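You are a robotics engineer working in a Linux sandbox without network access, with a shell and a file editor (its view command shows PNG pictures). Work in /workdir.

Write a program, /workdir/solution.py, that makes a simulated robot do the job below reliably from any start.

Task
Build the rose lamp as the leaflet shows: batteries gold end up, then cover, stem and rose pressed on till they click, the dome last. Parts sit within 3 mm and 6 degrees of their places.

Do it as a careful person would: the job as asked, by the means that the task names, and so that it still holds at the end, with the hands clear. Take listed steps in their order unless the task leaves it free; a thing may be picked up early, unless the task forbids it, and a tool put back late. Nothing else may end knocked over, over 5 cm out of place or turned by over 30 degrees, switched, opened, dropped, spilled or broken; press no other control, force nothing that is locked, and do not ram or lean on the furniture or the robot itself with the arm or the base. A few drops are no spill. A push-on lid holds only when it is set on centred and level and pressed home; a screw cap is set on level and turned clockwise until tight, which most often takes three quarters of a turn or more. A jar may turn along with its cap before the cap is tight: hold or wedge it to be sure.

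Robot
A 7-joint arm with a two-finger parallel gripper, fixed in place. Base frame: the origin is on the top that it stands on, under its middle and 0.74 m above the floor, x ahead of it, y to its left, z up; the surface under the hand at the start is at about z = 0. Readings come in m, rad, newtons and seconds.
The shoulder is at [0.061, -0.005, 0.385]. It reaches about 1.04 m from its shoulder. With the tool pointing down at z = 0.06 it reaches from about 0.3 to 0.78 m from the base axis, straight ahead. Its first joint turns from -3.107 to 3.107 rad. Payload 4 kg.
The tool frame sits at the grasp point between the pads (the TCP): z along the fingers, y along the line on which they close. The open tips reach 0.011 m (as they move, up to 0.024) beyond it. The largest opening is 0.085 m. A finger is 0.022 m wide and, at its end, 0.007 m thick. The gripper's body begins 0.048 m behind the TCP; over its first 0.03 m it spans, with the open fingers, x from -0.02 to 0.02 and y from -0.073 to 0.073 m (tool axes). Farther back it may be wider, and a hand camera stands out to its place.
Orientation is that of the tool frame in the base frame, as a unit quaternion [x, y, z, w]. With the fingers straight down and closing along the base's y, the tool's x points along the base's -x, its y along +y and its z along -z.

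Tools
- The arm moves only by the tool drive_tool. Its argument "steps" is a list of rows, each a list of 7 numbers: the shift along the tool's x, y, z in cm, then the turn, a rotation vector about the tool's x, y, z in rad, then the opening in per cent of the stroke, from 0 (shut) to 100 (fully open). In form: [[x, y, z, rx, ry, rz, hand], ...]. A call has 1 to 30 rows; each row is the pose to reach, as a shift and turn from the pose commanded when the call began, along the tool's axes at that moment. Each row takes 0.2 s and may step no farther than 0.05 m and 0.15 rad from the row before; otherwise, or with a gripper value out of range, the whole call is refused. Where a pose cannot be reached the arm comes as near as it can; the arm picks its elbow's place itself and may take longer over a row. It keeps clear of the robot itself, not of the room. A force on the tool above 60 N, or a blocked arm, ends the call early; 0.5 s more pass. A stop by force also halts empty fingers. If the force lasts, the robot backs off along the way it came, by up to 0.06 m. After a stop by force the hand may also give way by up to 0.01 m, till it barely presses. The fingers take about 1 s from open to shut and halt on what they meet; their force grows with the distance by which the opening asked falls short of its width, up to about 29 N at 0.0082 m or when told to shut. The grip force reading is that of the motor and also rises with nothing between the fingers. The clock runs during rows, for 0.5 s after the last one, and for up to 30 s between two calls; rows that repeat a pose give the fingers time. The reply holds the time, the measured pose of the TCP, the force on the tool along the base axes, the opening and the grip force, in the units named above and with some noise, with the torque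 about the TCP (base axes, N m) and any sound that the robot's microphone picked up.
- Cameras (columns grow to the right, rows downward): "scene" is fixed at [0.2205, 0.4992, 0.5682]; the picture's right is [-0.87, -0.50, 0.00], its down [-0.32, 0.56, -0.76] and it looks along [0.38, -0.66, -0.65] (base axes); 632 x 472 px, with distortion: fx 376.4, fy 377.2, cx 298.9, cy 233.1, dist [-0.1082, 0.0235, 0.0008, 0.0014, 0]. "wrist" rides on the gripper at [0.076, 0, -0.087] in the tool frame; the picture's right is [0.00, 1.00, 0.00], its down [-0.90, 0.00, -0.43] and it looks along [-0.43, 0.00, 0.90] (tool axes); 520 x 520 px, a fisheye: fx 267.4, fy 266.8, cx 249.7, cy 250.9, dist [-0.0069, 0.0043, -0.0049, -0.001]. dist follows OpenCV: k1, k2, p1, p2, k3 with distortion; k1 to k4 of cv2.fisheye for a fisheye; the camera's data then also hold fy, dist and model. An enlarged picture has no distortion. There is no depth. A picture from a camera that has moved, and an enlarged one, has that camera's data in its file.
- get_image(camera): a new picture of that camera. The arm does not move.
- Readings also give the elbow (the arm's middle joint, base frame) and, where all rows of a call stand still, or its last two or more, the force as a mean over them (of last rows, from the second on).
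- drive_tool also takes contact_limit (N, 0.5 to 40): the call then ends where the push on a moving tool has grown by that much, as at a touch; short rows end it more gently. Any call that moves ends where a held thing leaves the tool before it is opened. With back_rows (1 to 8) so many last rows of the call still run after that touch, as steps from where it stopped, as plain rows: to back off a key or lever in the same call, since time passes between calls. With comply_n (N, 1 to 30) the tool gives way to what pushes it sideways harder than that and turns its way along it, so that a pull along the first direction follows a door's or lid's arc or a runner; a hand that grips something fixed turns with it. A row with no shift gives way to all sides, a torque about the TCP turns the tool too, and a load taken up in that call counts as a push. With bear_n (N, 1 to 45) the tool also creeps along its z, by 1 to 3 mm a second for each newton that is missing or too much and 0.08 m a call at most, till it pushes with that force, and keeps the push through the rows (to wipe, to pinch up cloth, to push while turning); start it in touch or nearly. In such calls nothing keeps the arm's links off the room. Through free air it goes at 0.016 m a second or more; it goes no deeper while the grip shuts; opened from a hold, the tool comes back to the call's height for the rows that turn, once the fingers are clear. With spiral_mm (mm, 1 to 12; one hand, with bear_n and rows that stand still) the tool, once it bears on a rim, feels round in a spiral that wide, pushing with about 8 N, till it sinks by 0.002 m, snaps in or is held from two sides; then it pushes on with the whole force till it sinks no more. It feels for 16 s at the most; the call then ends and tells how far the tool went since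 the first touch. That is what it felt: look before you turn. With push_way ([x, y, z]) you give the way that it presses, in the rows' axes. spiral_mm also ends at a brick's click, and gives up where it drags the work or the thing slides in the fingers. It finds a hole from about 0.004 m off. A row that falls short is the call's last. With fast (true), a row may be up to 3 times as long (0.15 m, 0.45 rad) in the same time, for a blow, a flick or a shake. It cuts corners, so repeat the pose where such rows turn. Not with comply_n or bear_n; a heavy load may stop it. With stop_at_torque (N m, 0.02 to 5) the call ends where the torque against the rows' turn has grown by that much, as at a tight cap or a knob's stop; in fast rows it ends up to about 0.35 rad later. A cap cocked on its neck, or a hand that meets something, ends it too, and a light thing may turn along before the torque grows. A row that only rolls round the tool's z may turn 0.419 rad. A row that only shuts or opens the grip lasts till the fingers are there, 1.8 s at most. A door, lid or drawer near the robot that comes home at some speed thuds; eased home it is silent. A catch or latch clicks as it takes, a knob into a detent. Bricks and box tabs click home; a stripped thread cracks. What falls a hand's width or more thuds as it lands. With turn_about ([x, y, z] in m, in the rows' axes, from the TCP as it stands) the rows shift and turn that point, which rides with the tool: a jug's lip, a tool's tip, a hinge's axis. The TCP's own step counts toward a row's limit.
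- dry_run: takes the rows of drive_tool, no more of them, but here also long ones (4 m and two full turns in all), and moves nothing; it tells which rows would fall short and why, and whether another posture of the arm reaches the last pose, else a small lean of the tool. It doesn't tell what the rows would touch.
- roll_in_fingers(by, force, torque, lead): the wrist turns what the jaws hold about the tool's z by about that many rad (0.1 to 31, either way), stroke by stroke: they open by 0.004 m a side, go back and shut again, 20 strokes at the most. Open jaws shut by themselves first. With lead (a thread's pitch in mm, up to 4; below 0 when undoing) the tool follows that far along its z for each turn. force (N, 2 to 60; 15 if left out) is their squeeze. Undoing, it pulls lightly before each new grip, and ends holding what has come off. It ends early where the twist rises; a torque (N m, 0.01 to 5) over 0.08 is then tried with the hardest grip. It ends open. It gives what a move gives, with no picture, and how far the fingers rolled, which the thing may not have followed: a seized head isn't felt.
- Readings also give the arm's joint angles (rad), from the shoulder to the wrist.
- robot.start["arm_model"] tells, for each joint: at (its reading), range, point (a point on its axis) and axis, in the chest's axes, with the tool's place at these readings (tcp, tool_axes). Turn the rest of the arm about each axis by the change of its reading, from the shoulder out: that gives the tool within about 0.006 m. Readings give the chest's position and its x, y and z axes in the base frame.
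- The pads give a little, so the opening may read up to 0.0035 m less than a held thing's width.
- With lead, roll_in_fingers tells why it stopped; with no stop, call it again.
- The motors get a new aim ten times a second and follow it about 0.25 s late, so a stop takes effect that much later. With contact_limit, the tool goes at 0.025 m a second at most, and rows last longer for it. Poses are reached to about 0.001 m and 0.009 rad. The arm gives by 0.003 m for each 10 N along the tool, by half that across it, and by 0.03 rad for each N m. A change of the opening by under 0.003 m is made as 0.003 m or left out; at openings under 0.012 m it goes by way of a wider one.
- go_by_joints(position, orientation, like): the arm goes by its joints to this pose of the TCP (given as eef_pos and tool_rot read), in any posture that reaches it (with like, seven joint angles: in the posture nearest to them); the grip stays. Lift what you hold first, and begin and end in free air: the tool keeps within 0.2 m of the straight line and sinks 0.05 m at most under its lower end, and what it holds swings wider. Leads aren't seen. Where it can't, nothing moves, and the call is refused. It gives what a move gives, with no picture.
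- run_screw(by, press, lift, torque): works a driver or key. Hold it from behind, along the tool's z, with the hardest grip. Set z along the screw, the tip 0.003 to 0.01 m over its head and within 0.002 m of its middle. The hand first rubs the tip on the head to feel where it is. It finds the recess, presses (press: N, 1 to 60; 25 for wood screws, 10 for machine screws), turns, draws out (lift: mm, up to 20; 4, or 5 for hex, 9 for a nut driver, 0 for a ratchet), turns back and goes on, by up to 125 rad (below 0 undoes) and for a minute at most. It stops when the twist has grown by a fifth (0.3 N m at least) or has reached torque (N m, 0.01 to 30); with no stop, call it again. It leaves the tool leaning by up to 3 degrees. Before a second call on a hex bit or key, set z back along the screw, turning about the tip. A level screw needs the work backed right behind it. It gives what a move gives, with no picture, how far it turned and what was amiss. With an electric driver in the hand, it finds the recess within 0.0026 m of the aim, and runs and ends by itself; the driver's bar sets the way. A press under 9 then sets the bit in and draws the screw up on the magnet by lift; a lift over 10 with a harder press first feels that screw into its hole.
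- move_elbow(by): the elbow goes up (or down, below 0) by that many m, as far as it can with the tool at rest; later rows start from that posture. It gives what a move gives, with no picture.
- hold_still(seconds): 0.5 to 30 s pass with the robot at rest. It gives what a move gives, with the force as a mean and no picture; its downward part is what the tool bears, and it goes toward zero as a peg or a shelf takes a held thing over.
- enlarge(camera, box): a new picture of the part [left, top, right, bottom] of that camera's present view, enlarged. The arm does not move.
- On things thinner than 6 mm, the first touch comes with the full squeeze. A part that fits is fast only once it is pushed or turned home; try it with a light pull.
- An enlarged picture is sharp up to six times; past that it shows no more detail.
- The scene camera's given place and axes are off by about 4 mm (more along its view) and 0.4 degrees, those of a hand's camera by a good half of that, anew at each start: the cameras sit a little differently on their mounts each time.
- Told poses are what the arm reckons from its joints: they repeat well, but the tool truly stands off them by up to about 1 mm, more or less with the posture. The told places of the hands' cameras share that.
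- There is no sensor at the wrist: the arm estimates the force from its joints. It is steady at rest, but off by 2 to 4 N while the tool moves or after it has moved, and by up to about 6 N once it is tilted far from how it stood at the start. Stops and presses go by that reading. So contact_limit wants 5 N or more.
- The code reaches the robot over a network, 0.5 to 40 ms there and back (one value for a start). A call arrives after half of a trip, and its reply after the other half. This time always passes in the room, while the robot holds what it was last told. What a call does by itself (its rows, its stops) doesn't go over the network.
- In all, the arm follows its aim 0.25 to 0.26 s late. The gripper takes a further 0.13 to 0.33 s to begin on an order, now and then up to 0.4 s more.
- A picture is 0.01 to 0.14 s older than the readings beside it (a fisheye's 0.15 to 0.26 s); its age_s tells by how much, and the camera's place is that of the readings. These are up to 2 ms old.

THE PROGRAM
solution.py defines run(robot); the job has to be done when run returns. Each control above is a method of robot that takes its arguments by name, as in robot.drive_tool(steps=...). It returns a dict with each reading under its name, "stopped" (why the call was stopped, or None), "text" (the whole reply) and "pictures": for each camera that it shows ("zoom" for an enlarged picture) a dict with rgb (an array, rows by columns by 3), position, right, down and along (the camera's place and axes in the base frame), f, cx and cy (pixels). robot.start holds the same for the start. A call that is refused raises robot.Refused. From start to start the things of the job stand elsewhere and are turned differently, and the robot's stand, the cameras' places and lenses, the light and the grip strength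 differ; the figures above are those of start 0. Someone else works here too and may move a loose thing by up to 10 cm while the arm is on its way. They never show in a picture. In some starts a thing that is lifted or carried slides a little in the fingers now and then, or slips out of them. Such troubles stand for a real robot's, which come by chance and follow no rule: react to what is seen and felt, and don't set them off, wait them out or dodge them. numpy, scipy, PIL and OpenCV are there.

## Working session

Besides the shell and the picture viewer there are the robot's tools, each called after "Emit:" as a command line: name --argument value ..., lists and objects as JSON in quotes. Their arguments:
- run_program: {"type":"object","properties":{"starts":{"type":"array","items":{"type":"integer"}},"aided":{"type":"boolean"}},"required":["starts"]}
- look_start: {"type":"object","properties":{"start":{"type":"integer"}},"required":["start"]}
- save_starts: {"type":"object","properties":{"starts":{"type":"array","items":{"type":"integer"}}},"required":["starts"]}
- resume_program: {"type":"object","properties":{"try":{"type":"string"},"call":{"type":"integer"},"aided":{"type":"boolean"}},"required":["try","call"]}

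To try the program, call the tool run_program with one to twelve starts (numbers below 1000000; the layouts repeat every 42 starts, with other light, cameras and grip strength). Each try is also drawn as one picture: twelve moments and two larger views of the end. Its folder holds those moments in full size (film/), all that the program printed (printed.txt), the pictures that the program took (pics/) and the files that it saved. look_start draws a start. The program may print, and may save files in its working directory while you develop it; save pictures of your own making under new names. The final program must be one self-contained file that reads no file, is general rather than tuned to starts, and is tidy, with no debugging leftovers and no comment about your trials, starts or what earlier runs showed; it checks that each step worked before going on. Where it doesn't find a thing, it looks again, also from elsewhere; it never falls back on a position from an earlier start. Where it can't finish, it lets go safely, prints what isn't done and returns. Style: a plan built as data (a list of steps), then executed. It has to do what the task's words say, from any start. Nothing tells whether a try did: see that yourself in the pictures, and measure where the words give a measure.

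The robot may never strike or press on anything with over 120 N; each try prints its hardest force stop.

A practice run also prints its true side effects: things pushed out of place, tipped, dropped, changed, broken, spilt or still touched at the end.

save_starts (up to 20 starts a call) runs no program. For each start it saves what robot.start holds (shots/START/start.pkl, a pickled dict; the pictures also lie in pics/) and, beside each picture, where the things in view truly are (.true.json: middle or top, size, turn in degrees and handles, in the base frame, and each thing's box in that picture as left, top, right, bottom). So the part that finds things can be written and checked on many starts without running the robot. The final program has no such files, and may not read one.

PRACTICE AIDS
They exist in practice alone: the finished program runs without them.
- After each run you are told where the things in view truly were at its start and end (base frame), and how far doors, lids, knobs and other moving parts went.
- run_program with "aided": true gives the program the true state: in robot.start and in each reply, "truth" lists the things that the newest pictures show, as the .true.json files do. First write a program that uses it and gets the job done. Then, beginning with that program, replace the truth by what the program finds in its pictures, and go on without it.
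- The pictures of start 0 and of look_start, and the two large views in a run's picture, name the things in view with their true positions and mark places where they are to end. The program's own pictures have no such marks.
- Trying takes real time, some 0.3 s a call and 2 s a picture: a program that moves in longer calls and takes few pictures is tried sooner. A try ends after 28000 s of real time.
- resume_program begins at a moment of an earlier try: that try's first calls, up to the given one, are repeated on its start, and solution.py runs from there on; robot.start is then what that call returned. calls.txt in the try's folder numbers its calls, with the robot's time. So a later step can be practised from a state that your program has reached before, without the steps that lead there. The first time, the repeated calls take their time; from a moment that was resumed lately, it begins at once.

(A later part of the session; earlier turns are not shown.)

```bash
cd /workdir; cat > solution.py <<'E'
import numpy as np
def run(robot):
    for box in ([215,95,410,250],[215,110,315,190],[305,110,405,190],[215,165,315,245],[305,165,405,245],[370,285,460,360],[215,245,355,385],[390,190,475,280]):
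        r=robot.enlarge(camera='scene',box=box)
        print(r['text']); print({k:v for k,v in r['pictures']['zoom'].items() if k!='rgb'}, r['pictures']['zoom']['rgb'].shape)
E
```

```text
(no output)
```

Emit:
run_program --starts '[8]'

```text
start 8: the program ran to its end; ended at 0 s after 8 calls; force stops 0; side effects: none; picture: runs/004_start8/film.png
truly, at the start (base frame, m): lamp base middle [0.335, 0.173, 0.02], turned 4.0 degrees; battery middle [0.599, 0.414, 0.025], turned 151.0 degrees; battery middle [0.412, 0.43, 0.025], turned -96.0 degrees; battery middle [0.447, 0.352, 0.025], turned 88.0 degrees; leaf pick middle [0.64, 0.286, 0.042], turned -135.0 degrees; leaf pick middle [0.598, 0.244, 0.042], turned -135.0 degrees; lamp dome middle [0.401, -0.036, 0.072], turned -125.0 degrees; battery cover middle [0.615, 0.163, 0.037], turned -135.0 degrees; light stem middle [0.516, 0.262, 0.029], turned -135.0 degrees; lamp rose middle [0.574, 0.467, 0.02], turned -168.0 degrees; rose lamp leaflet middle [0.693, 0.007, 0.133], turned -135.0 degrees
truly, at the end (base frame, m): lamp base middle [0.335, 0.173, 0.02], turned 4.0 degrees; battery middle [0.599, 0.414, 0.025], turned 151.0 degrees; battery middle [0.412, 0.43, 0.025], turned -96.0 degrees; battery middle [0.447, 0.352, 0.025], turned 88.0 degrees; leaf pick middle [0.64, 0.286, 0.042], turned -135.0 degrees; leaf pick middle [0.598, 0.244, 0.042], turned -135.0 degrees; lamp dome middle [0.401, -0.036, 0.072], turned -125.0 degrees; battery cover middle [0.615, 0.163, 0.037], turned -135.0 degrees; light stem middle [0.516, 0.262, 0.029], turned -135.0 degrees; lamp rose middle [0.574, 0.467, 0.02], turned -168.0 degrees; rose lamp leaflet middle [0.693, 0.007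, 0.133], turned -135.0 degrees
2.99 times; it has an f, cx and cy of its own
{'position': array([0.2206, 0.6492, 0.5682]), 'right': array([-0.7842, -0.6205,  0.    ]), 'down': array([-0.3745,  0.4733, -0.7973]), 'along': array([ 0.4947, -0.6253, -0.6036]), 'f': 1132.3, 'cx': 274.3, 'cy': 421.7, 'age_s': 0.063} (472, 632, 3)
5.76 times; it has an f, cx and cy of its own
{'position': array([0.2206, 0.6492, 0.5682]), 'right': array([-0.7842, -0.6205,  0.    ]), 'down': array([-0.3745,  0.4733, -0.7973]), 'along': array([ 0.4947, -0.6253, -0.6036]), 'f': 2182.3, 'cx': 515.1, 'cy': 720.2, 'age_s': 0.103} (472, 632, 3)
5.74 times; it has an f, cx and cy of its own
{'position': array([0.2206, 0.6492, 0.5682]), 'right': array([-0.7842, -0.6205,  0.    ]), 'down': array([-0.3745,  0.4733, -0.7973]), 'along': array([ 0.4947, -0.6253, -0.6036]), 'f': 2174.8, 'cx': -11.5, 'cy': 719.4, 'age_s': 0.076} (472, 632, 3)
5.86 times; it has an f, cx and cy of its own
{'position': array([0.2206, 0.6492, 0.5682]), 'right': array([-0.7842, -0.6205,  0.    ]), 'down': array([-0.3745,  0.4733, -0.7973]), 'along': array([ 0.4947, -0.6253, -0.6036]), 'f': 2223.3, 'cx': 517.1, 'cy': 402.3, 'age_s': 0.106} (472, 632, 3)
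5.85 times; it has an f, cx and cy of its own
{'position': array([0.2206, 0.6492, 0.5682]), 'right': array([-0.7842, -0.6205,  0.    ]), 'down': array([-0.3745,  0.4733, -0.7973]), 'along': array([ 0.4947, -0.6253, -0.6036]), 'f': 2218.1, 'cx': -15.6, 'cy': 402.6, 'age_s': 0.09} (472, 632, 3)
6.03 times; it has an f, cx and cy of its own
{'position': array([0.2206, 0.6492, 0.5682]), 'right': array([-0.7842, -0.6205,  0.    ]), 'down': array([-0.3745,  0.4733, -0.7973]), 'along': array([ 0.4947, -0.6253, -0.6036]), 'f': 2285.1, 'cx': -399.3, 'cy': -313.9, 'age_s': 0.053} (472, 632, 3)
3.30 times; it has an f, cx and cy of its own
{'position': array([0.2206, 0.6492, 0.5682]), 'right': array([-0.7842, -0.6205,  0.    ]), 'down': array([-0.3745,  0.4733, -0.7973]), 'along': array([ 0.4947, -0.6253, -0.6036]), 'f': 1251.4, 'cx': 363.5, 'cy': -39.4, 'age_s': 0.083} (472, 632, 3)
5.13 times; it has an f, cx and cy of its own
{'position': array([0.2206, 0.6492, 0.5682]), 'right': array([-0.7842, -0.6205,  0.    ]), 'down': array([-0.3745,  0.4733, -0.7973]), 'along': array([ 0.4947, -0.6253, -0.6036]), 'f': 1946.6, 'cx': -381.8, 'cy': 226.4, 'age_s': 0.057} (472, 632, 3)
```

```bash
cd /workdir; ls runs/004_start8 runs/004_start8/pics; grep -E "battery  |leaf" tmp/tab.txt | cut -c1-130 | awk '{print}' | grep -v "tilt 0 " ; echo; grep -E "battery  " tmp/tab.txt | cut -c1-130 | awk '{print $10,$11,$12,$13,$14,$15,$16,$17}' | head -100;  python3 - <<'E'
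import cv2,glob,numpy as np
f=sorted(glob.glob('runs/004_start8/pics/*zoom*.png'))
print(f)
ims=[cv2.imread(x) for x in f]
cv2.imwrite('tmp/a.png',np.vstack([np.hstack(ims[0:3]),np.hstack(ims[3:6]),np.hstack(ims[6:8]+[ims[0]*0])]))
E
```

```text
runs/004_start8:
calls.txt
film
film.png
pics
printed.txt
solution.py

runs/004_start8/pics:
000_scene.json
000_scene.png
000_wrist.json
000_wrist.png
001_zoom.json
001_zoom.png
002_zoom.json
002_zoom.png
003_zoom.json
003_zoom.png
004_zoom.json
004_zoom.png
005_zoom.json
005_zoom.png
006_zoom.json
006_zoom.png
007_zoom.json
007_zoom.png
008_zoom.json
008_zoom.png

0.051] loc [-0.026 -0.196] r 0.584  
0.055] loc [ 0.05 -0.11] r 0.538 
0.051] loc [-0.095 -0.225] r 0.647  
0.055] loc [ 0.049 -0.11 ] r 0.554
0.055] loc [-0.006 -0.111] r 0.608  
0.051] loc [-0.099 -0.201] r 0.693  
0.051] loc [-0.026 -0.211] r 0.630  
0.051] loc [-0.125 -0.141] r 0.742  
0.051] loc [-0.15 -0.064] r 0.788  
0.051] loc [-0.006 -0.239] r 0.651  
0.051] loc [-0.065 -0.174] r 0.716  
0.051] loc [-0.127 -0.024] r 0.810  
0.051] loc [-0.048 -0.257] r 0.593  
0.051] loc [-0.099 -0.231] r 0.645  
0.051] loc [-0.162 -0.134] r 0.720  
0.051] loc [ 0.017 -0.153] r 0.639 
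0.051] loc [-0.059 -0.186] r 0.709  
0.051] loc [-0.131 -0.168] r 0.783  
0.051] loc [-0.024 -0.216] r 0.659  
0.051] loc [-0.145 -0.128] r 0.791  
0.051] loc [-0.173 0.068] r 0.876  
0.051] loc [-0.099 -0.154] r 0.665  
0.051] loc [-0.126 -0.089] r 0.710  
0.051] loc [-0.158 -0.007] r 0.770  
0.051] loc [-0. -0.232] r 0.596  
0.051] loc [ 0.03 -0.152] r 0.569 
0.051] loc [-0.121 -0.089] r 0.728  
0.051] loc [ 0.028 -0.155] r 0.628 
0.051] loc [-0.075 -0.203] r 0.724  
0.051] loc [-0.126 -0.149] r 0.781  
0.055] loc [ 0.05 -0.11] r 0.598 
0.051] loc [-0.041 -0.216] r 0.688  
0.051] loc [-0.14 -0.135] r 0.786  
0.055] loc [ 0.05 -0.11] r 0.507 
0.051] loc [-0.117 -0.256] r 0.663  
0.051] loc [-0.121 -0.066] r 0.684  
0.051] loc [-0.006 -0.224] r 0.652  
0.055] loc [ 0.05 -0.11] r 0.616 
0.051] loc [-0.138 -0.066] r 0.809  
0.051] loc [-0.076 -0.292] r 0.621  
0.055] loc [ 0.05 -0.11] r 0.538 
0.051] loc [-0.14 -0.059] r 0.733  
0.051] loc [-0.012 -0.234] r 0.608  
0.051] loc [ 0.052 -0.156] r 0.555 
0.051] loc [-0.118 -0.099] r 0.734  
0.051] loc [-0.073 -0.277] r 0.721  
0.051] loc [-0.017 -0.207] r 0.663  
0.051] loc [-0.15 -0.019] r 0.821  
0.051] loc [-0.103 -0.151] r 0.748  
0.051] loc [-0.13 -0.106] r 0.777  
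0.051] loc [-0.13 -0.001] r 0.793  
0.051] loc [-0.034 -0.295] r 0.584  
0.051] loc [-0.013 -0.154] r 0.562  
0.051] loc [-0.142 0.117] r 0.765  
0.051] loc [-0.037 -0.248] r 0.636  
0.051] loc [-0.129 -0.13 ] r 0.749 
0.055] loc [ 0.05 -0.11] r 0.584 
0.055] loc [ 0.05 -0.11] r 0.584 
0.051] loc [-0.075 -0.231] r 0.676  
0.051] loc [-0.023 -0.156] r 0.639  
0.051] loc [-0.125 -0.106] r 0.690  
0.051] loc [-0.118 -0.07 ] r 0.693 
0.051] loc [-0.149 -0.039] r 0.731  
0.051] loc [-0.059 -0.215] r 0.656  
0.051] loc [-0.11 -0.102] r 0.725  
0.051] loc [-0.147 -0.071] r 0.769  
0.051] loc [-0.01 -0.244] r 0.610  
0.055] loc [ 0.05 -0.11] r 0.584 
0.051] loc [-0.049 -0.203] r 0.655  
0.051] loc [-0.135 -0.118] r 0.710  
0.051] loc [-0.126 -0.05 ] r 0.724 
0.051] loc [-0.163 0.087] r 0.817  
0.051] loc [-0.027 -0.279] r 0.681  
0.051] loc [-0.129 -0.093] r 0.778  
0.051] loc [-0.141 0.121] r 0.838  
0.055] loc [ 0.05 -0.11] r 0.584 
0.051] loc [-0.039 -0.154] r 0.656  
0.051] loc [-0.108 -0.096] r 0.738  
0.051] loc [-0.067 -0.186] r 0.647  
0.051] loc [-0.117 -0.064] r 0.741  
0.051] loc [-0.164 0.002] r 0.815  
0.051] loc [-0.012 -0.184] r 0.608  
0.051] loc [-0.106 -0.145] r 0.705  
0.051] loc [-0.166 -0.099] r 0.771  
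0.051] loc [-0.004 -0.222] r 0.652  
0.051] loc [-0.05 -0.239] r 0.696  
0.055] loc [ 0.05 -0.11] r 0.616 
0.051] loc [-0.001 -0.229] r 0.599  
0.055] loc [ 0.05 -0.11] r 0.548 
0.051] loc [-0.019 -0.155] r 0.615  
0.051] loc [-0.007 -0.174] r 0.602  
0.055] loc [ 0.05 -0.11] r 0.548 
0.051] loc [-0.134 -0.114] r 0.731  
['runs/004_start8/pics/001_zoom.png', 'runs/004_start8/pics/002_zoom.png', 'runs/004_start8/pics/003_zoom.png', 'runs/004_start8/pics/004_zoom.png', 'runs/004_start8/pics/005_zoom.png', 'runs/004_start8/pics/006_zoom.png', 'runs/004_start8/pics/007_zoom.png', 'runs/004_start8/pics/008_zoom.png']
```

View /workdir/tmp/a.png

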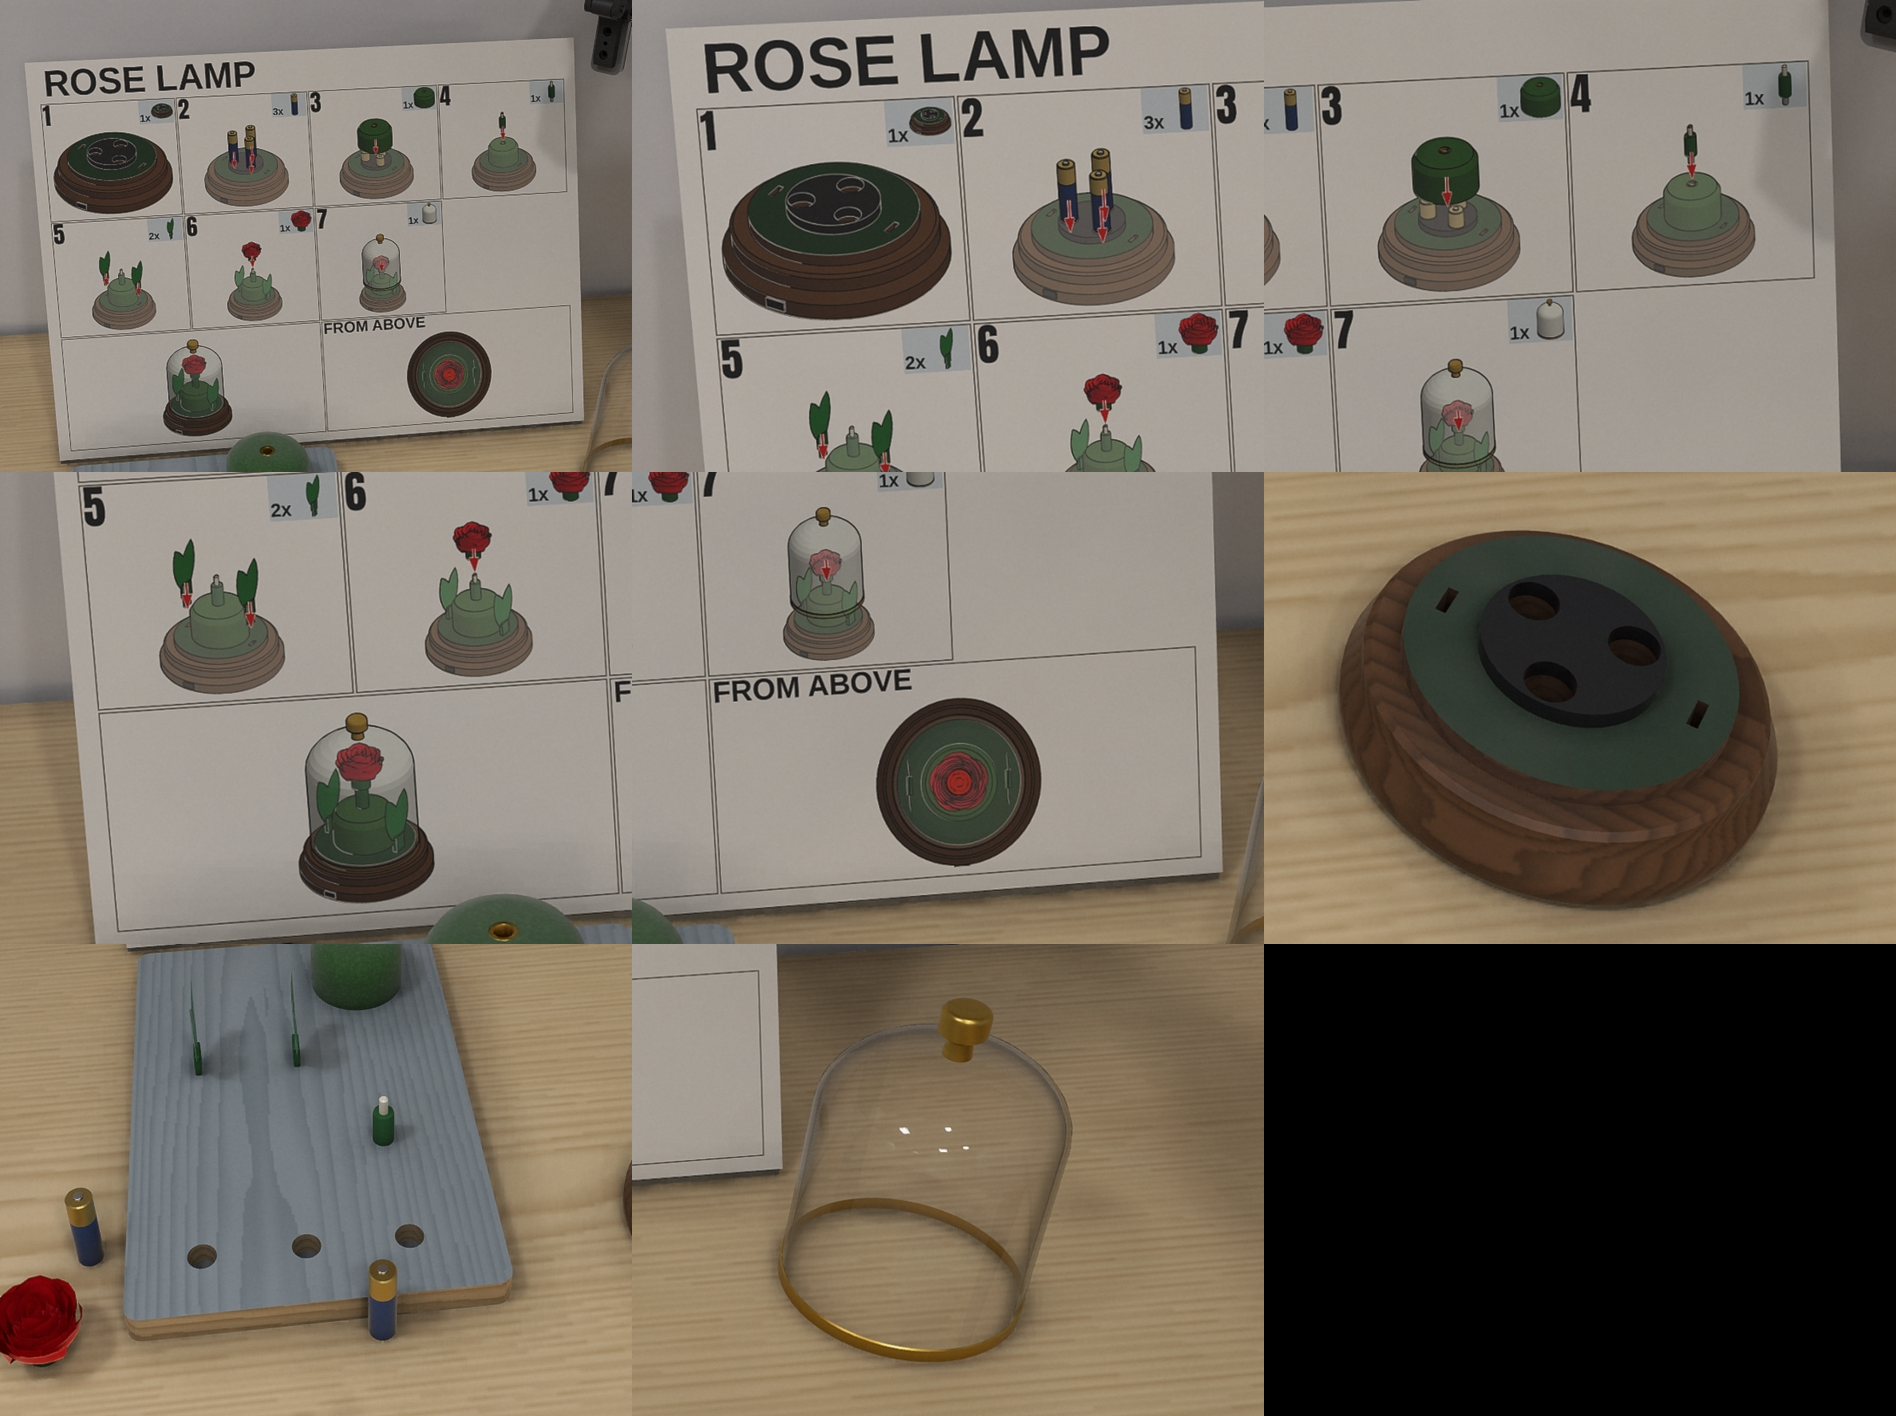

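```bash
cd /workdir; mkdir -p dev; cat > dev/lib0.py <<'E'
import numpy as np, pickle
from scipy.spatial.transform import Rotation as Rot
np.set_printoptions(precision=4,suppress=True,linewidth=150)
def down(yaw,tilt=0.0):
    """tool pointing along heading yaw (camera behind), leaned by tilt so that it points towards the heading"""
    R0=np.array([[-1,0,0],[0,1,0],[0,0,-1.0]])
    return Rot.from_euler('z',yaw).as_matrix()@Rot.from_euler('y',-tilt).as_matrix()@R0
class A:
    def __init__(s,robot):
        s.r=robot; s.last=robot.start; s.hand=100; s.n=0
    @property
    def p(s): return np.array(s.last['eef_pos'])
    @property
    def R(s): return Rot.from_quat(s.last['tool_rot']).as_matrix()
    def go(s,p=None,R=None,hand=None,step=0.04,hold=0,**kw):
        p=s.p if p is None else np.array(p,float); R=s.R if R is None else R
        if hand is not None: s.hand=hand
        while True:
            d=s.R.T@(p-s.p); w=Rot.from_matrix(s.R.T@R).as_rotvec()
            n=int(max(1,np.ceil(np.linalg.norm(d)/step),np.ceil(np.linalg.norm(w)/0.14)))
            m=min(n,30-hold)
            rows=[[*(d*100*k/n),*(w*k/n),s.hand] for k in range(1,m+1)]
            rows+=[rows[-1]]*hold
            s.last=s.r.drive_tool(steps=[[float(x) for x in r] for r in rows],**kw)
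            if m==n or s.last['stopped']: break
        return s.last
    def show(s,tag=''):
        l=s.last
        print(tag,'t',l['t'],'p',l['eef_pos'],'F',l['contact_force'],'T',l['torque'],'open',l['opening'],'g',l['grip_force'],'stop',l['stopped'],{k:v for k,v in l.items() if k not in('t','eef_pos','contact_force','torque','opening','grip_force','stopped','text','pictures','truth','tool_rot','joint angles','elbow','chest position','chest axes','arm_model')})
    def cam(s):
        return s.p+s.R@np.array([0.076,0,-0.087])
    def zoom(s,P,half,cam=None):
        c=s.r.start['pictures']['wrist']
        ax=s.R@np.array([[0,1,0],[-0.9028,0,-0.43],[-0.43,0,0.9028]]).T
        v=ax.T@(np.array(P)-s.cam()); r=np.hypot(v[0],v[1]); th=np.arctan2(r,v[2])
        u=c['cx']+c['f']*th*v[0]/r; w=c['cy']+c['f']*th*v[1]/r
        h=max(43,c['f']*half/np.linalg.norm(v))
        b=[int(max(0,u-h)),int(max(0,w-h)),int(min(519,u+h)),int(min(519,w+h))]
        return s.r.enlarge(camera='wrist',box=b)
    def view(s,P,dist,yaw,tilt,half):
        """camera looks at P along heading yaw, tilt from vertical"""
        R=down(yaw,tilt-0.4444)
        d=R@np.array([-0.43,0,0.9028])
        s.go(np.array(P)-d*dist-R@np.array([0.076,0,-0.087]),R)
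        return s.zoom(P,half)
def truth(reply,name): return [t for t in reply['truth'] if t['name']==name] if isinstance(reply['truth'],list) else reply['truth']
E
cat > dev/e1.py <<'E'
def run(robot):
    a=A(robot)
    print(robot.start['truth'])
    import time
    t=time.time()
    r=a.go([0.45,0.1,0.2],down(0)); print(r['text'], r.keys(), r['pictures'].keys(), time.time()-t)
    t=time.time()
    r=a.view([0.442,-0.002,0.04],0.2,0,0,0.07); print(r['text'],{k:v for k,v in r['pictures']['zoom'].items() if k!='rgb'},time.time()-t, r.keys())
    r=robot.get_image(camera='wrist'); print(r['text'],{k:v for k,v in r['pictures']['wrist'].items() if k!='rgb'})
    r=a.zoom([0.499,0.201,0.03],0.03); print(r['text'],{k:v for k,v in r['pictures']['zoom'].items() if k!='rgb'})
    r=robot.dry_run(steps=[[0,0,5,0,0,0,100],[-50,0,5,0,0,0,100]]); print(r)
E
cat dev/lib0.py dev/e1.py > solution.py; python3 - <<'E'
import pickle,numpy as np
for s in range(0,31):
    d=pickle.load(open(f'shots/{s}/start.pkl','rb'))
    w=d['pictures']['wrist']; m=d['arm_model']
    print(s,d['eef_pos'],d['tool_rot'],d['chest position'],m['point'][0],d['joint angles'],w['f'],w['cx'],w['cy'],w['rgb'].shape, np.round(w['position']-d['eef_pos'],4), d['pictures']['scene']['rgb'].shape)
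E
```

```text
0 [0.4927, 0.2296, 0.3365] [0.001, 1.0, 0.0, 0.0] [-0.0001, -0.0001, 0.3848] [0.06, 0.0, -0.1283] [0.155, 0.546, -0.541, 1.433, 0.286, 1.241, 2.416] 267.4 249.7 250.9 (520, 520, 3) [-0.0759 -0.0002  0.0871] (472, 632, 3)
1 [0.198, 0.4014, 0.338] [0.001, 1.0, 0.0, 0.0] [0.0, 0.0, 0.385] [0.06, 0.0, -0.1283] [1.182, 0.342, -0.073, 1.67, 0.028, 1.131, 1.878] 267.4 249.7 250.9 (520, 520, 3) [-0.076   0.      0.0869] (472, 632, 3)
2 [0.5031, 0.2055, 0.3035] [0.001, 1.0, 0.0, 0.0] [0.0, -0.0, 0.3848] [0.06, 0.0, -0.1283] [0.084, 0.583, -0.569, 1.499, 0.33, 1.155, 2.429] 267.4 249.7 250.9 (520, 520, 3) [-0.0756  0.0004  0.0871] (472, 632, 3)
3 [0.4625, 0.0963, 0.3573] [-0.001, 1.0, 0.0, 0.001] [0.0, 0.0, 0.3847] [0.06, 0.0, -0.1283] [-0.492, 0.522, -1.112, 1.641, 0.485, 1.285, 2.436] 267.4 249.7 250.9 (520, 520, 3) [-0.0758  0.0001  0.0871] (472, 632, 3)
4 [0.5197, -0.159, 0.2981] [0.001, 1.0, 0.0, 0.0] [0.0, -0.0, 0.3849] [0.06, 0.0, -0.1283] [0.124, 0.586, 0.74, 1.552, -0.417, 1.168, -2.443] 267.4 249.7 250.9 (520, 520, 3) [-0.076   0.0004  0.0869] (472, 632, 3)
5 [0.3004, -0.443, 0.3174] [-0.001, 1.0, -0.001, 0.0] [-0.0001, -0.0002, 0.3849] [0.06, 0.0, -0.1283] [-1.038, 0.531, 0.061, 1.435, -0.033, 1.176, -2.037] 267.4 249.7 250.9 (520, 520, 3) [-0.0763 -0.0002  0.0871] (472, 632, 3)
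6 [0.5399, 0.0647, 0.3186] [0.0, 1.0, 0.001, 0.001] [-0.0001, 0.0001, 0.3847] [0.06, 0.0, -0.1283] [-0.435, 0.698, -1.007, 1.482, 0.6, 1.292, 2.51] 267.4 249.7 250.9 (520, 520, 3) [-0.0763 -0.0001  0.0871] (472, 632, 3)
7 [0.3116, 0.4453, 0.2834] [0.0, 1.0, 0.0, 0.0] [0.0001, -0.0, 0.3846] [0.06, 0.0, -0.1283] [0.963, 0.592, -0.148, 1.457, 0.093, 1.1, 2.012] 267.4 249.7 250.9 (520, 520, 3) [-0.0755 -0.0006  0.087 ] (472, 632, 3)
8 [0.5213, -0.1525, 0.284] [0.001, 1.0, 0.0, 0.0] [-0.0001, 0.0001, 0.3847] [0.06, 0.0, -0.1283] [0.136, 0.604, 0.74, 1.576, -0.436, 1.134, -2.442] 267.4 249.7 250.9 (520, 520, 3) [-0.0759  0.0004  0.087 ] (472, 632, 3)
9 [0.502, 0.1516, 0.3448] [0.0, 1.0, 0.0, 0.0] [-0.0, -0.0001, 0.385] [0.06, 0.0, -0.1283] [-0.171, 0.557, -0.813, 1.492, 0.414, 1.272, 2.452] 267.4 249.7 250.9 (520, 520, 3) [-0.0755 -0.0003  0.0868] (472, 632, 3)
10 [0.3829, -0.386, 0.3115] [0.0, 1.0, 0.0, 0.0] [0.0001, 0.0002, 0.3849] [0.06, 0.0, -0.1283] [-0.841, 0.534, 0.058, 1.447, -0.031, 1.159, -2.239] 267.4 249.7 250.9 (520, 520, 3) [-0.076  -0.0002  0.0868] (472, 632, 3)
11 [0.4384, -0.1386, 0.335] [0.0, 1.0, 0.0, 0.0] [0.0, -0.0002, 0.3846] [0.06, 0.0, -0.1283] [0.351, 0.4, 0.981, 1.77, -0.36, 1.166, -2.403] 267.4 249.7 250.9 (520, 520, 3) [-0.0755  0.      0.087 ] (472, 632, 3)
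12 [0.4232, -0.1794, 0.3474] [0.0, 1.0, 0.0, 0.0] [0.0, -0.0, 0.3847] [0.06, 0.0, -0.1283] [0.005, 0.314, 0.618, 1.73, -0.197, 1.159, -2.471] 267.4 249.7 250.9 (520, 520, 3) [-0.0752 -0.0006  0.087 ] (472, 632, 3)
13 [0.3468, 0.4181, 0.3316] [0.001, 1.0, 0.0, 0.0] [-0.0002, 0.0, 0.3849] [0.06, 0.0, -0.1283] [1.059, 0.525, 0.15, 1.396, -0.079, 1.225, 2.238] 267.4 249.7 250.9 (520, 520, 3) [-0.0753  0.0003  0.087 ] (472, 632, 3)
14 [0.4629, 0.2256, 0.3507] [0.002, 1.0, 0.001, -0.001] [0.0, -0.0001, 0.3847] [0.06, 0.0, -0.1283] [0.161, 0.466, -0.531, 1.504, 0.241, 1.237, 2.417] 267.4 249.7 250.9 (520, 520, 3) [-0.0758  0.0005  0.0874] (472, 632, 3)
15 [0.2212, 0.489, 0.2537] [0.001, 1.0, 0.0, 0.0] [0.0003, -0.0, 0.3848] [0.06, 0.0, -0.1283] [1.201, 0.628, -0.08, 1.487, 0.054, 1.028, 1.847] 267.4 249.7 250.9 (520, 520, 3) [-0.0755 -0.0003  0.0868] (472, 632, 3)
16 [0.3615, -0.1049, 0.3431] [-0.001, 1.0, -0.001, 0.0] [-0.0002, -0.0003, 0.3848] [0.06, 0.0, -0.1283] [0.85, 0.283, 1.471, 1.998, -0.309, 1.133, -2.388] 267.4 249.7 250.9 (520, 520, 3) [-0.076   0.0002  0.0869] (472, 632, 3)
17 [0.3525, 0.1332, 0.3526] [-0.001, 1.0, 0.002, 0.0] [-0.0001, -0.0, 0.3849] [0.06, 0.0, -0.1283] [-0.483, 0.222, -1.063, 1.918, 0.211, 1.122, 2.48] 267.4 249.7 250.9 (520, 520, 3) [-0.0753 -0.0007  0.0869] (472, 632, 3)
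18 [0.426, 0.1979, 0.3346] [0.002, 1.0, 0.0, 0.0] [0.0002, -0.0001, 0.3846] [0.06, 0.0, -0.1283] [0.058, 0.393, -0.606, 1.689, 0.241, 1.136, 2.409] 267.4 249.7 250.9 (520, 520, 3) [-0.0762  0.0002  0.0869] (472, 632, 3)
19 [0.5044, 0.1742, 0.35] [0.002, 1.0, 0.0, 0.002] [0.0, 0.0003, 0.3848] [0.06, 0.0, -0.1283] [-0.096, 0.56, -0.775, 1.45, 0.4, 1.29, 2.426] 267.4 249.7 250.9 (520, 520, 3) [-0.0757 -0.0003  0.0864] (472, 632, 3)
20 [0.4763, 0.2613, 0.3212] [0.0, 1.0, 0.0, 0.0] [-0.0, 0.0, 0.385] [0.06, 0.0, -0.1283] [0.29, 0.545, -0.435, 1.459, 0.237, 1.19, 2.384] 267.4 249.7 250.9 (520, 520, 3) [-0.0761 -0.0003  0.0871] (472, 632, 3)
21 [0.5176, -0.1657, 0.3091] [0.0, 1.0, 0.0, 0.0] [-0.0, -0.0, 0.3848] [0.06, 0.0, -0.1283] [0.101, 0.569, 0.73, 1.531, -0.398, 1.194, -2.445] 267.4 249.7 250.9 (520, 520, 3) [-0.0754 -0.0004  0.087 ] (472, 632, 3)
22 [0.5421, 0.0456, 0.3399] [0.001, 1.0, -0.001, 0.002] [-0.0, -0.0001, 0.3849] [0.06, 0.0, -0.1283] [-0.445, 0.644, -0.944, 1.443, 0.529, 1.318, 2.604] 267.4 249.7 250.9 (520, 520, 3) [-0.0761  0.0001  0.0868] (472, 632, 3)
23 [0.3617, 0.2398, 0.3374] [0.0, 1.0, 0.0, 0.0] [0.0002, 0.0001, 0.3847] [0.06, 0.0, -0.1283] [0.421, 0.274, -0.314, 1.787, 0.094, 1.094, 2.374] 267.4 249.7 250.9 (520, 520, 3) [-0.0759  0.0002  0.0869] (472, 632, 3)
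24 [0.4617, -0.1405, 0.3489] [-0.001, 1.0, 0.0, 0.0] [-0.0001, 0.0001, 0.3847] [0.06, 0.0, -0.1283] [0.274, 0.412, 0.876, 1.669, -0.333, 1.22, -2.463] 267.4 249.7 250.9 (520, 520, 3) [-0.0759 -0.0004  0.0869] (472, 632, 3)
25 [0.4409, 0.1478, 0.2868] [0.001, 1.0, 0.0, 0.0] [-0.0, -0.0, 0.3849] [0.06, 0.0, -0.1283] [-0.183, 0.492, -0.791, 1.796, 0.403, 1.025, 2.379] 267.4 249.7 250.9 (520, 520, 3) [-0.0753  0.0002  0.0872] (472, 632, 3)
26 [0.5377, -0.0814, 0.3006] [-0.001, 1.0, 0.0, 0.0] [0.0, 0.0001, 0.3848] [0.06, 0.0, -0.1283] [0.382, 0.628, 0.916, 1.559, -0.52, 1.215, -2.513] 267.4 249.7 250.9 (520, 520, 3) [-0.0755 -0.0006  0.0869] (472, 632, 3)
27 [0.401, 0.3566, 0.345] [-0.001, 1.0, 0.0, 0.0] [-0.0, 0.0001, 0.3847] [0.06, 0.0, -0.1283] [0.717, 0.49, -0.138, 1.415, 0.068, 1.239, 2.281] 267.4 249.7 250.9 (520, 520, 3) [-0.0753 -0.0003  0.0871] (472, 632, 3)
28 [0.4834, 0.2488, 0.317] [0.0, 1.0, 0.0, 0.0] [-0.0, -0.0, 0.3848] [0.06, 0.0, -0.1283] [0.223, 0.559, -0.497, 1.468, 0.278, 1.185, 2.381] 267.4 249.7 250.9 (520, 520, 3) [-0.0758  0.0004  0.0867] (472, 632, 3)
29 [0.5386, 0.0733, 0.2862] [0.0, 1.0, 0.0, 0.0] [-0.0, 0.0001, 0.3849] [0.06, 0.0, -0.1283] [-0.257, 0.62, -0.663, 1.543, 0.407, 1.121, 2.646] 267.4 249.7 250.9 (520, 520, 3) [-0.0758  0.0003  0.0869] (472, 632, 3)
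30 [0.485, 0.2452, 0.3578] [0.0, 1.0, 0.0, 0.0] [0.0002, 0.0, 0.3849] [0.06, 0.0, -0.1283] [0.253, 0.511, -0.438, 1.389, 0.218, 1.29, 2.44] 267.4 249.7 250.9 (520, 520, 3) [-0.0757  0.0005  0.087 ] (472, 632, 3)
```

Emit:
run_program --starts '[0]' --aided true

```text
start 0: the program ran to its end; ended at 4 s after 6 calls; force stops 0; side effects: none; picture: runs/005_start0/film.png
truly, at the start (base frame, m): lamp base middle [0.442, -0.002, 0.02], turned 150.0 degrees; battery middle [0.492, 0.315, 0.025], turned -40.0 degrees; battery middle [0.52, 0.385, 0.025], turned 146.0 degrees; battery middle [0.499, 0.201, 0.029], turned -135.0 degrees; leaf pick middle [0.675, 0.18, 0.042], turned -135.0 degrees; leaf pick middle [0.633, 0.138, 0.042], turned -135.0 degrees; lamp dome middle [0.411, -0.201, 0.072], turned 63.0 degrees; battery cover middle [0.651, 0.056, 0.037], turned -135.0 degrees; light stem middle [0.751, 0.221, 0.006], turned -19.0 degrees; lamp rose middle [0.745, 0.139, 0.038], turned 5.0 degrees; lamp parts board middle [0.612, 0.159, 0.009], turned -135.0 degrees
truly, at the end (base frame, m): lamp base middle [0.442, -0.002, 0.02], turned 150.0 degrees; battery middle [0.492, 0.315, 0.025], turned -40.0 degrees; battery middle [0.52, 0.385, 0.025], turned 146.0 degrees; battery middle [0.499, 0.201, 0.029], turned -135.0 degrees; leaf pick middle [0.675, 0.18, 0.042], turned -135.0 degrees; leaf pick middle [0.633, 0.138, 0.042], turned -135.0 degrees; lamp dome middle [0.411, -0.201, 0.072], turned 63.0 degrees; battery cover middle [0.651, 0.056, 0.037], turned -135.0 degrees; light stem middle [0.751, 0.221, 0.006], turned -19.0 degrees; lamp rose middle [0.745, 0.139, 0.038], turned 5.0 degrees; lamp parts board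 middle [0.612, 0.159, 0.009], turned -135.0 degrees; rose lamp leaflet middle [0.728, -0.099, 0.133], turned -135.0 degrees
 -1.    ]), 'f': 267.4, 'cx': 249.7, 'cy': 250.9, 'fy': 266.8, 'dist': array([-0.0069,  0.0043, -0.0049, -0.001 ]), 'model': 'fisheye', 'age_s': 0.212}
2.59 times; it has an f, cx and cy of its own {'position': array([ 0.4412, -0.002 ,  0.2395]), 'right': array([-0.0008,  1.    ,  0.0027]), 'down': array([1.    , 0.0008, 0.0043]), 'along': array([ 0.0043,  0.0027, -1.    ]), 'f': 692.8, 'cx': -467.7, 'cy': 39.7, 'age_s': 0.219}
{'stopped': None, 'text': 'would fall short: row 2 (row 2: joint 7 at its end (1 is at the shoulder); short by 0.279 m and 0.0 rad; no clear posture reaches the last pose from here)', 'would fall short': 'row 2 (row 2: joint 7 at its end (1 is at the shoulder); short by 0.279 m and 0.0 rad; no clear posture reaches the last pose from here)', 'truth': [{'name': 'lamp base', 'centre': [0.442, -0.002, 0.02], 'size': [0.126, 0.126, 0.04], 'yaw': 150.0, 'tilt': 0, 'foot_top_z': [0.0, 0.04]}, {'name': 'battery', 'centre': [0.492, 0.315, 0.025], 'size': [0.014, 0.014, 0.05], 'yaw': -40.0, 'tilt': 0, 'foot_top_z': [0.0, 0.051]}, {'name': 'battery', 'centre': [0.52, 0.385, 0.025], 'size': [0.014, 0.014, 0.05], 'yaw': 146.0, 'tilt': 0, 'foot_top_z': [0.0, 0.051]}, {'name': 'battery', 'centre': [0.499, 0.201, 0.029], 'size': [0.014, 0.014, 0.05], 'yaw': -135.0, 'tilt': 0, 'foot_top_z': [0.004, 0.055]}, {'name': 'leaf pick', 'centre': [0.675, 0.18, 0.042], 'size': [0.004, 0.04, 0.072], 'yaw': -135.0, 'tilt': 0, 'foot_top_z': [0.006, 0.078]}, {'name': 'leaf pick', 'centre': [0.633, 0.138, 0.042], 'size': [0.004, 0.04, 0.072], 'yaw': -135.0, 'tilt': 0, 'foot_top_z': [0.006, 0.078]}, {'name': 'lamp dome', 'centre': [0.411, -0.201, 0.072],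 'size': [0.104, 0.104, 0.143], 'yaw': 63.0, 'tilt': 0, 'foot_top_z': [0.0, 0.143]}, {'name': 'battery cover', 'centre': [0.651, 0.056, 0.037], 'size': [0.06, 0.06, 0.037], 'yaw': -135.0, 'tilt': 0, 'foot_top_z': [0.018, 0.055]}, {'name': 'light stem', 'centre': [0.751, 0.221, 0.006], 'size': [0.012, 0.012, 0.044], 'yaw': -19.0, 'tilt': 91, 'foot_top_z': [-0.001, 0.013]}, {'name': 'lamp rose', 'centre': [0.745, 0.139, 0.038], 'size': [0.043, 0.043, 0.04], 'yaw': 5.0, 'tilt': 0, 'foot_top_z': [0.018, 0.058]}, {'name': 'lamp parts board', 'centre': [0.612, 0.159, 0.009], 'size': [0.2, 0.29, 0.018], 'yaw': -135.0, 'tilt': 0, 'foot_top_z': [0.0, 0.018]}, {'name': 'rose lamp leaflet', 'centre': [0.728, -0.099, 0.133], 'size': [0.42, 0.193, 0.265], 'yaw': -135.0, 'tilt': 0, 'foot_top_z': [0.0, 0.265]}], 'pictures': {}}
```

```bash
cd /workdir; cut -c1-900 runs/005_start0/printed.txt | sed -n 2,24p; cat runs/005_start0/calls.txt | cut -c1-200; ls runs/005_start0/pics; python3 - <<'E'
import cv2,glob,numpy as np
f=sorted(glob.glob('runs/005_start0/pics/*.png'))[-3:]
print(f)
ims=[cv2.imread(x) for x in f]; print([i.shape for i in ims])
cv2.imwrite('tmp/a.png',np.hstack([cv2.resize(i,(int(i.shape[1]*520/i.shape[0]),520)) for i in ims]))
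E
```

```text
t: 2.3
eef_pos: [0.4513, 0.1, 0.2002]
tool_rot: [0.0, 1.0, 0.0, 0.0]
contact_force: [0.9, -1.0, -0.6]
torque: [0.09, 0.23, 0.05]
opening: 0.0851
grip_force: 0.0
joint angles: [-0.098, 0.565, -0.49, 1.934, 0.387, 0.733, 2.522]
elbow: [0.2809, -0.028, 0.742]
joints allow a turn about the tool's z of: [6.283, -1.222]
chest position: [-0.0001, -0.0001, 0.3848]
chest axes: [[1.0, 0.0, 0.0], [0.0, 1.0, 0.0], [0.0, 0.0, 1.0]] dict_keys(['stopped', 'text', 't', 'eef_pos', 'tool_rot', 'contact_force', 'torque', 'opening', 'grip_force', 'joint angles', 'elbow', "joints allow a turn about the tool's z of", 'chest position', 'chest axes', 'truth', 'pictures']) dict_keys([]) 0.5630435943603516
2.52 times; it has an f, cx and cy of its own {'position': array([ 0.4412, -0.0021,  0.2394]), 'right': array([-0.0007,  1.    ,  0.0032]), 'down': array([1.    , 0.0007, 0.0037]), 'along': array([ 0.0037,  0.0032, -1.    ]), 'f': 674.3, 'cx': 261.9, 'cy': 262.4, 'age_s': 0.238} 1.271986722946167 dict_keys(['stopped', 'text', '2.52 times; it has an f, cx and cy of its own', 'truth', 'pictures'])
taken {'position': array([ 0.4412, -0.002 ,  0.2395]), 'right': array([-0.0008,  1.    ,  0.003 ]), 'down': array([1.    , 0.0008, 0.0041]), 'along': array([ 0.0041,  0.003 , -1.    ]), 'f': 267.4, 'cx': 249.7, 'cy': 250.9, 'fy': 266.8, 'dist': array([-0.0069,  0.0043, -0.0049, -0.001 ]), 'model': 'fisheye', 'age_s': 0.212}
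2.59 times; it has an f, cx and cy of its own {'position': array([ 0.4412, -0.002 ,  0.2395]), 'right': array([-0.0008,  1.    ,  0.0027]), 'down': array([1.    , 0.0008, 0.0043]), 'along': array([ 0.0043,  0.0027, -1.    ]), 'f': 692.8, 'cx': -467.7, 'cy': 39.7, 'age_s': 0.219}
{'stopped': None, 'text': 'would fall short: row 2 (row 2: joint 7 at its end (1 is at the shoulder); short by 0.279 m and 0.0 rad; no clear posture reaches the last pose from here)', 'would fall short': 'row 2 (row 2: joint 7 at its end (1 is at the shoulder); short by 0.279 m and 0.0 rad; no clear posture reaches the last pose from here)', 'truth': [{'name': 'lamp base', 'centre': [0.442, -0.002, 0.02], 'size': [0.126, 0.126, 0.04], 'yaw': 150.0, 'tilt': 0, 'foot_top_z': [0.0, 0.04]}, {'name': 'battery', 'centre': [0.492, 0.315, 0.025], 'size': [0.014, 0.014, 0.05], 'yaw': -40.0, 'tilt': 0, 'foot_top_z': [0.0, 0.051]}, {'name': 'battery', 'centre': [0.52, 0.385, 0.025], 'size': [0.014, 0.014, 0.05], 'yaw': 146.0, 'tilt': 0, 'foot_top_z': [0.0, 0.051]}, {'name': 'battery', 'centre': [0.499, 0.201, 0.029], 'size': [0.014, 0.014, 0.05], 'yaw': -135.0, 'tilt': 0, 'foot_top_z': [0.004, 0.05
1 2.3 s drive_tool
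2 3.8 s drive_tool
3 3.8 s enlarge
4 3.9 s get_image
5 3.9 s enlarge
6 4.0 s dry_run
000_scene.json
000_scene.png
000_wrist.json
000_wrist.png
003_zoom.json
003_zoom.png
004_wrist.json
004_wrist.png
005_zoom.json
005_zoom.png
['runs/005_start0/pics/003_zoom.png', 'runs/005_start0/pics/004_wrist.png', 'runs/005_start0/pics/005_zoom.png']
[(520, 520, 3), (520, 520, 3), (520, 520, 3)]
```

View /workdir/tmp/a.png

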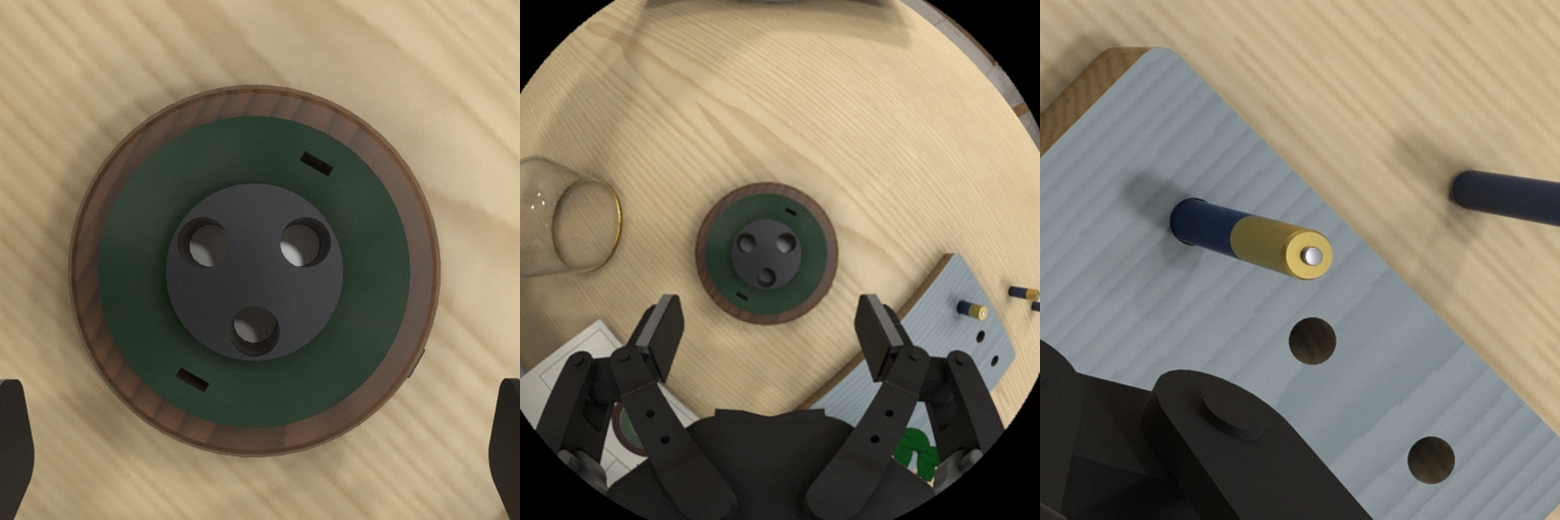

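```bash
cd /workdir; cat > dev/e2.py <<'E'
def run(robot):
    a=A(robot)
    def pj(tag): print(tag,a.last['eef_pos'],a.last['joint angles'],a.last['elbow'],a.last['stopped'],[ (k,v) for k,v in a.last.items() if 'short' in k or 'allow' in k])
    pj('s')
    a.go([0.42,0.2,0.28],down(0)); pj('0')
    for y in (45,90,135,180,225,270):
        a.go([0.42,0.2,0.28],down(np.radians(y))); pj(y)
    a.go([0.42,0.2,0.28],down(np.radians(200)))
    def V(P,dist,yaw,tilt,half):
        yaw=np.radians(yaw);tilt=np.radians(tilt)
        R=down(yaw,tilt-0.4444)
        d=R@np.array([-0.43,0,0.9028])
        p=np.array(P)-d*dist-R@np.array([0.076,0,-0.087])
        a.go(p,R,hold=2); pj('view')
        return a.zoom(P,half)
    B=[0.317,0.156,0.03]
    V(B,0.2,200,0,0.07)
    V(B,0.26,200,50,0.07)
    V(B,0.26,260,60,0.07)
    a.go(a.p+[0,0,0.12]);
    a.go([0.45,0.3,0.22],down(np.radians(200)))
    S=[0.387,0.388,0.006]
    V(S,0.17,219,0,0.03)
    V(S,0.2,129,40,0.03)
    a.go(a.p+[0,0,0.1]);
    V([0.55,0.218,0.04],0.2,200,0,0.03)
    V([0.615,0.163,0.04],0.22,200,0,0.04)
    a.go([0.45,0.3,0.22],down(np.radians(220)))
    a.go([0.45,0.3,0.22],down(np.radians(300)))
    V([0.55,0.218,0.04],0.25,315,60,0.03)
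    a.zoom([0.615,0.163,0.04],0.04)
    a.go(a.p+[0,0,0.1]);
    a.go([0.45,0.3,0.25],down(np.radians(250)))
    V([0.598,0.244,0.045],0.26,225,45,0.045)
    a.go(a.p+[0,0,0.1]);
    V([0.365,-0.032,0.08],0.33,270,55,0.085)
    a.zoom([0.365,-0.032,0.135],0.02)
E
cat dev/lib0.py dev/e2.py > solution.py; cat > dev/mont.py <<'E'
import cv2,glob,numpy as np,sys
run=sys.argv[1]; pat=sys.argv[2]; cols=int(sys.argv[3]); size=int(sys.argv[4]) if len(sys.argv)>4 else 520
d=sorted(glob.glob(f'/workdir/runs/{run}*'))[-1]
f=sorted(glob.glob(f'{d}/pics/{pat}.png'))
if len(sys.argv)>5:
    f=eval('f[%s]'%sys.argv[5]) if ':' in sys.argv[5] else [x for x in f if int(x.split('/')[-1].split('_')[0]) in eval('[%s]'%sys.argv[5])]
ims=[]
for x in f:
    i=cv2.imread(x); s=size/max(i.shape[:2]); i=cv2.resize(i,None,fx=s,fy=s,interpolation=cv2.INTER_AREA)
    o=np.zeros((size,size,3),np.uint8); o[:i.shape[0],:i.shape[1]]=i[:size,:size]
    cv2.putText(o,x.split('/')[-1][:-4],(4,16),0,0.5,(0,255,255),1); ims.append(o)
while len(ims)%cols: ims.append(ims[0]*0)
cv2.imwrite('/workdir/tmp/a.png',np.vstack([np.hstack(ims[i:i+cols]) for i in range(0,len(ims),cols)]))
E
```

```text
(no output)
```

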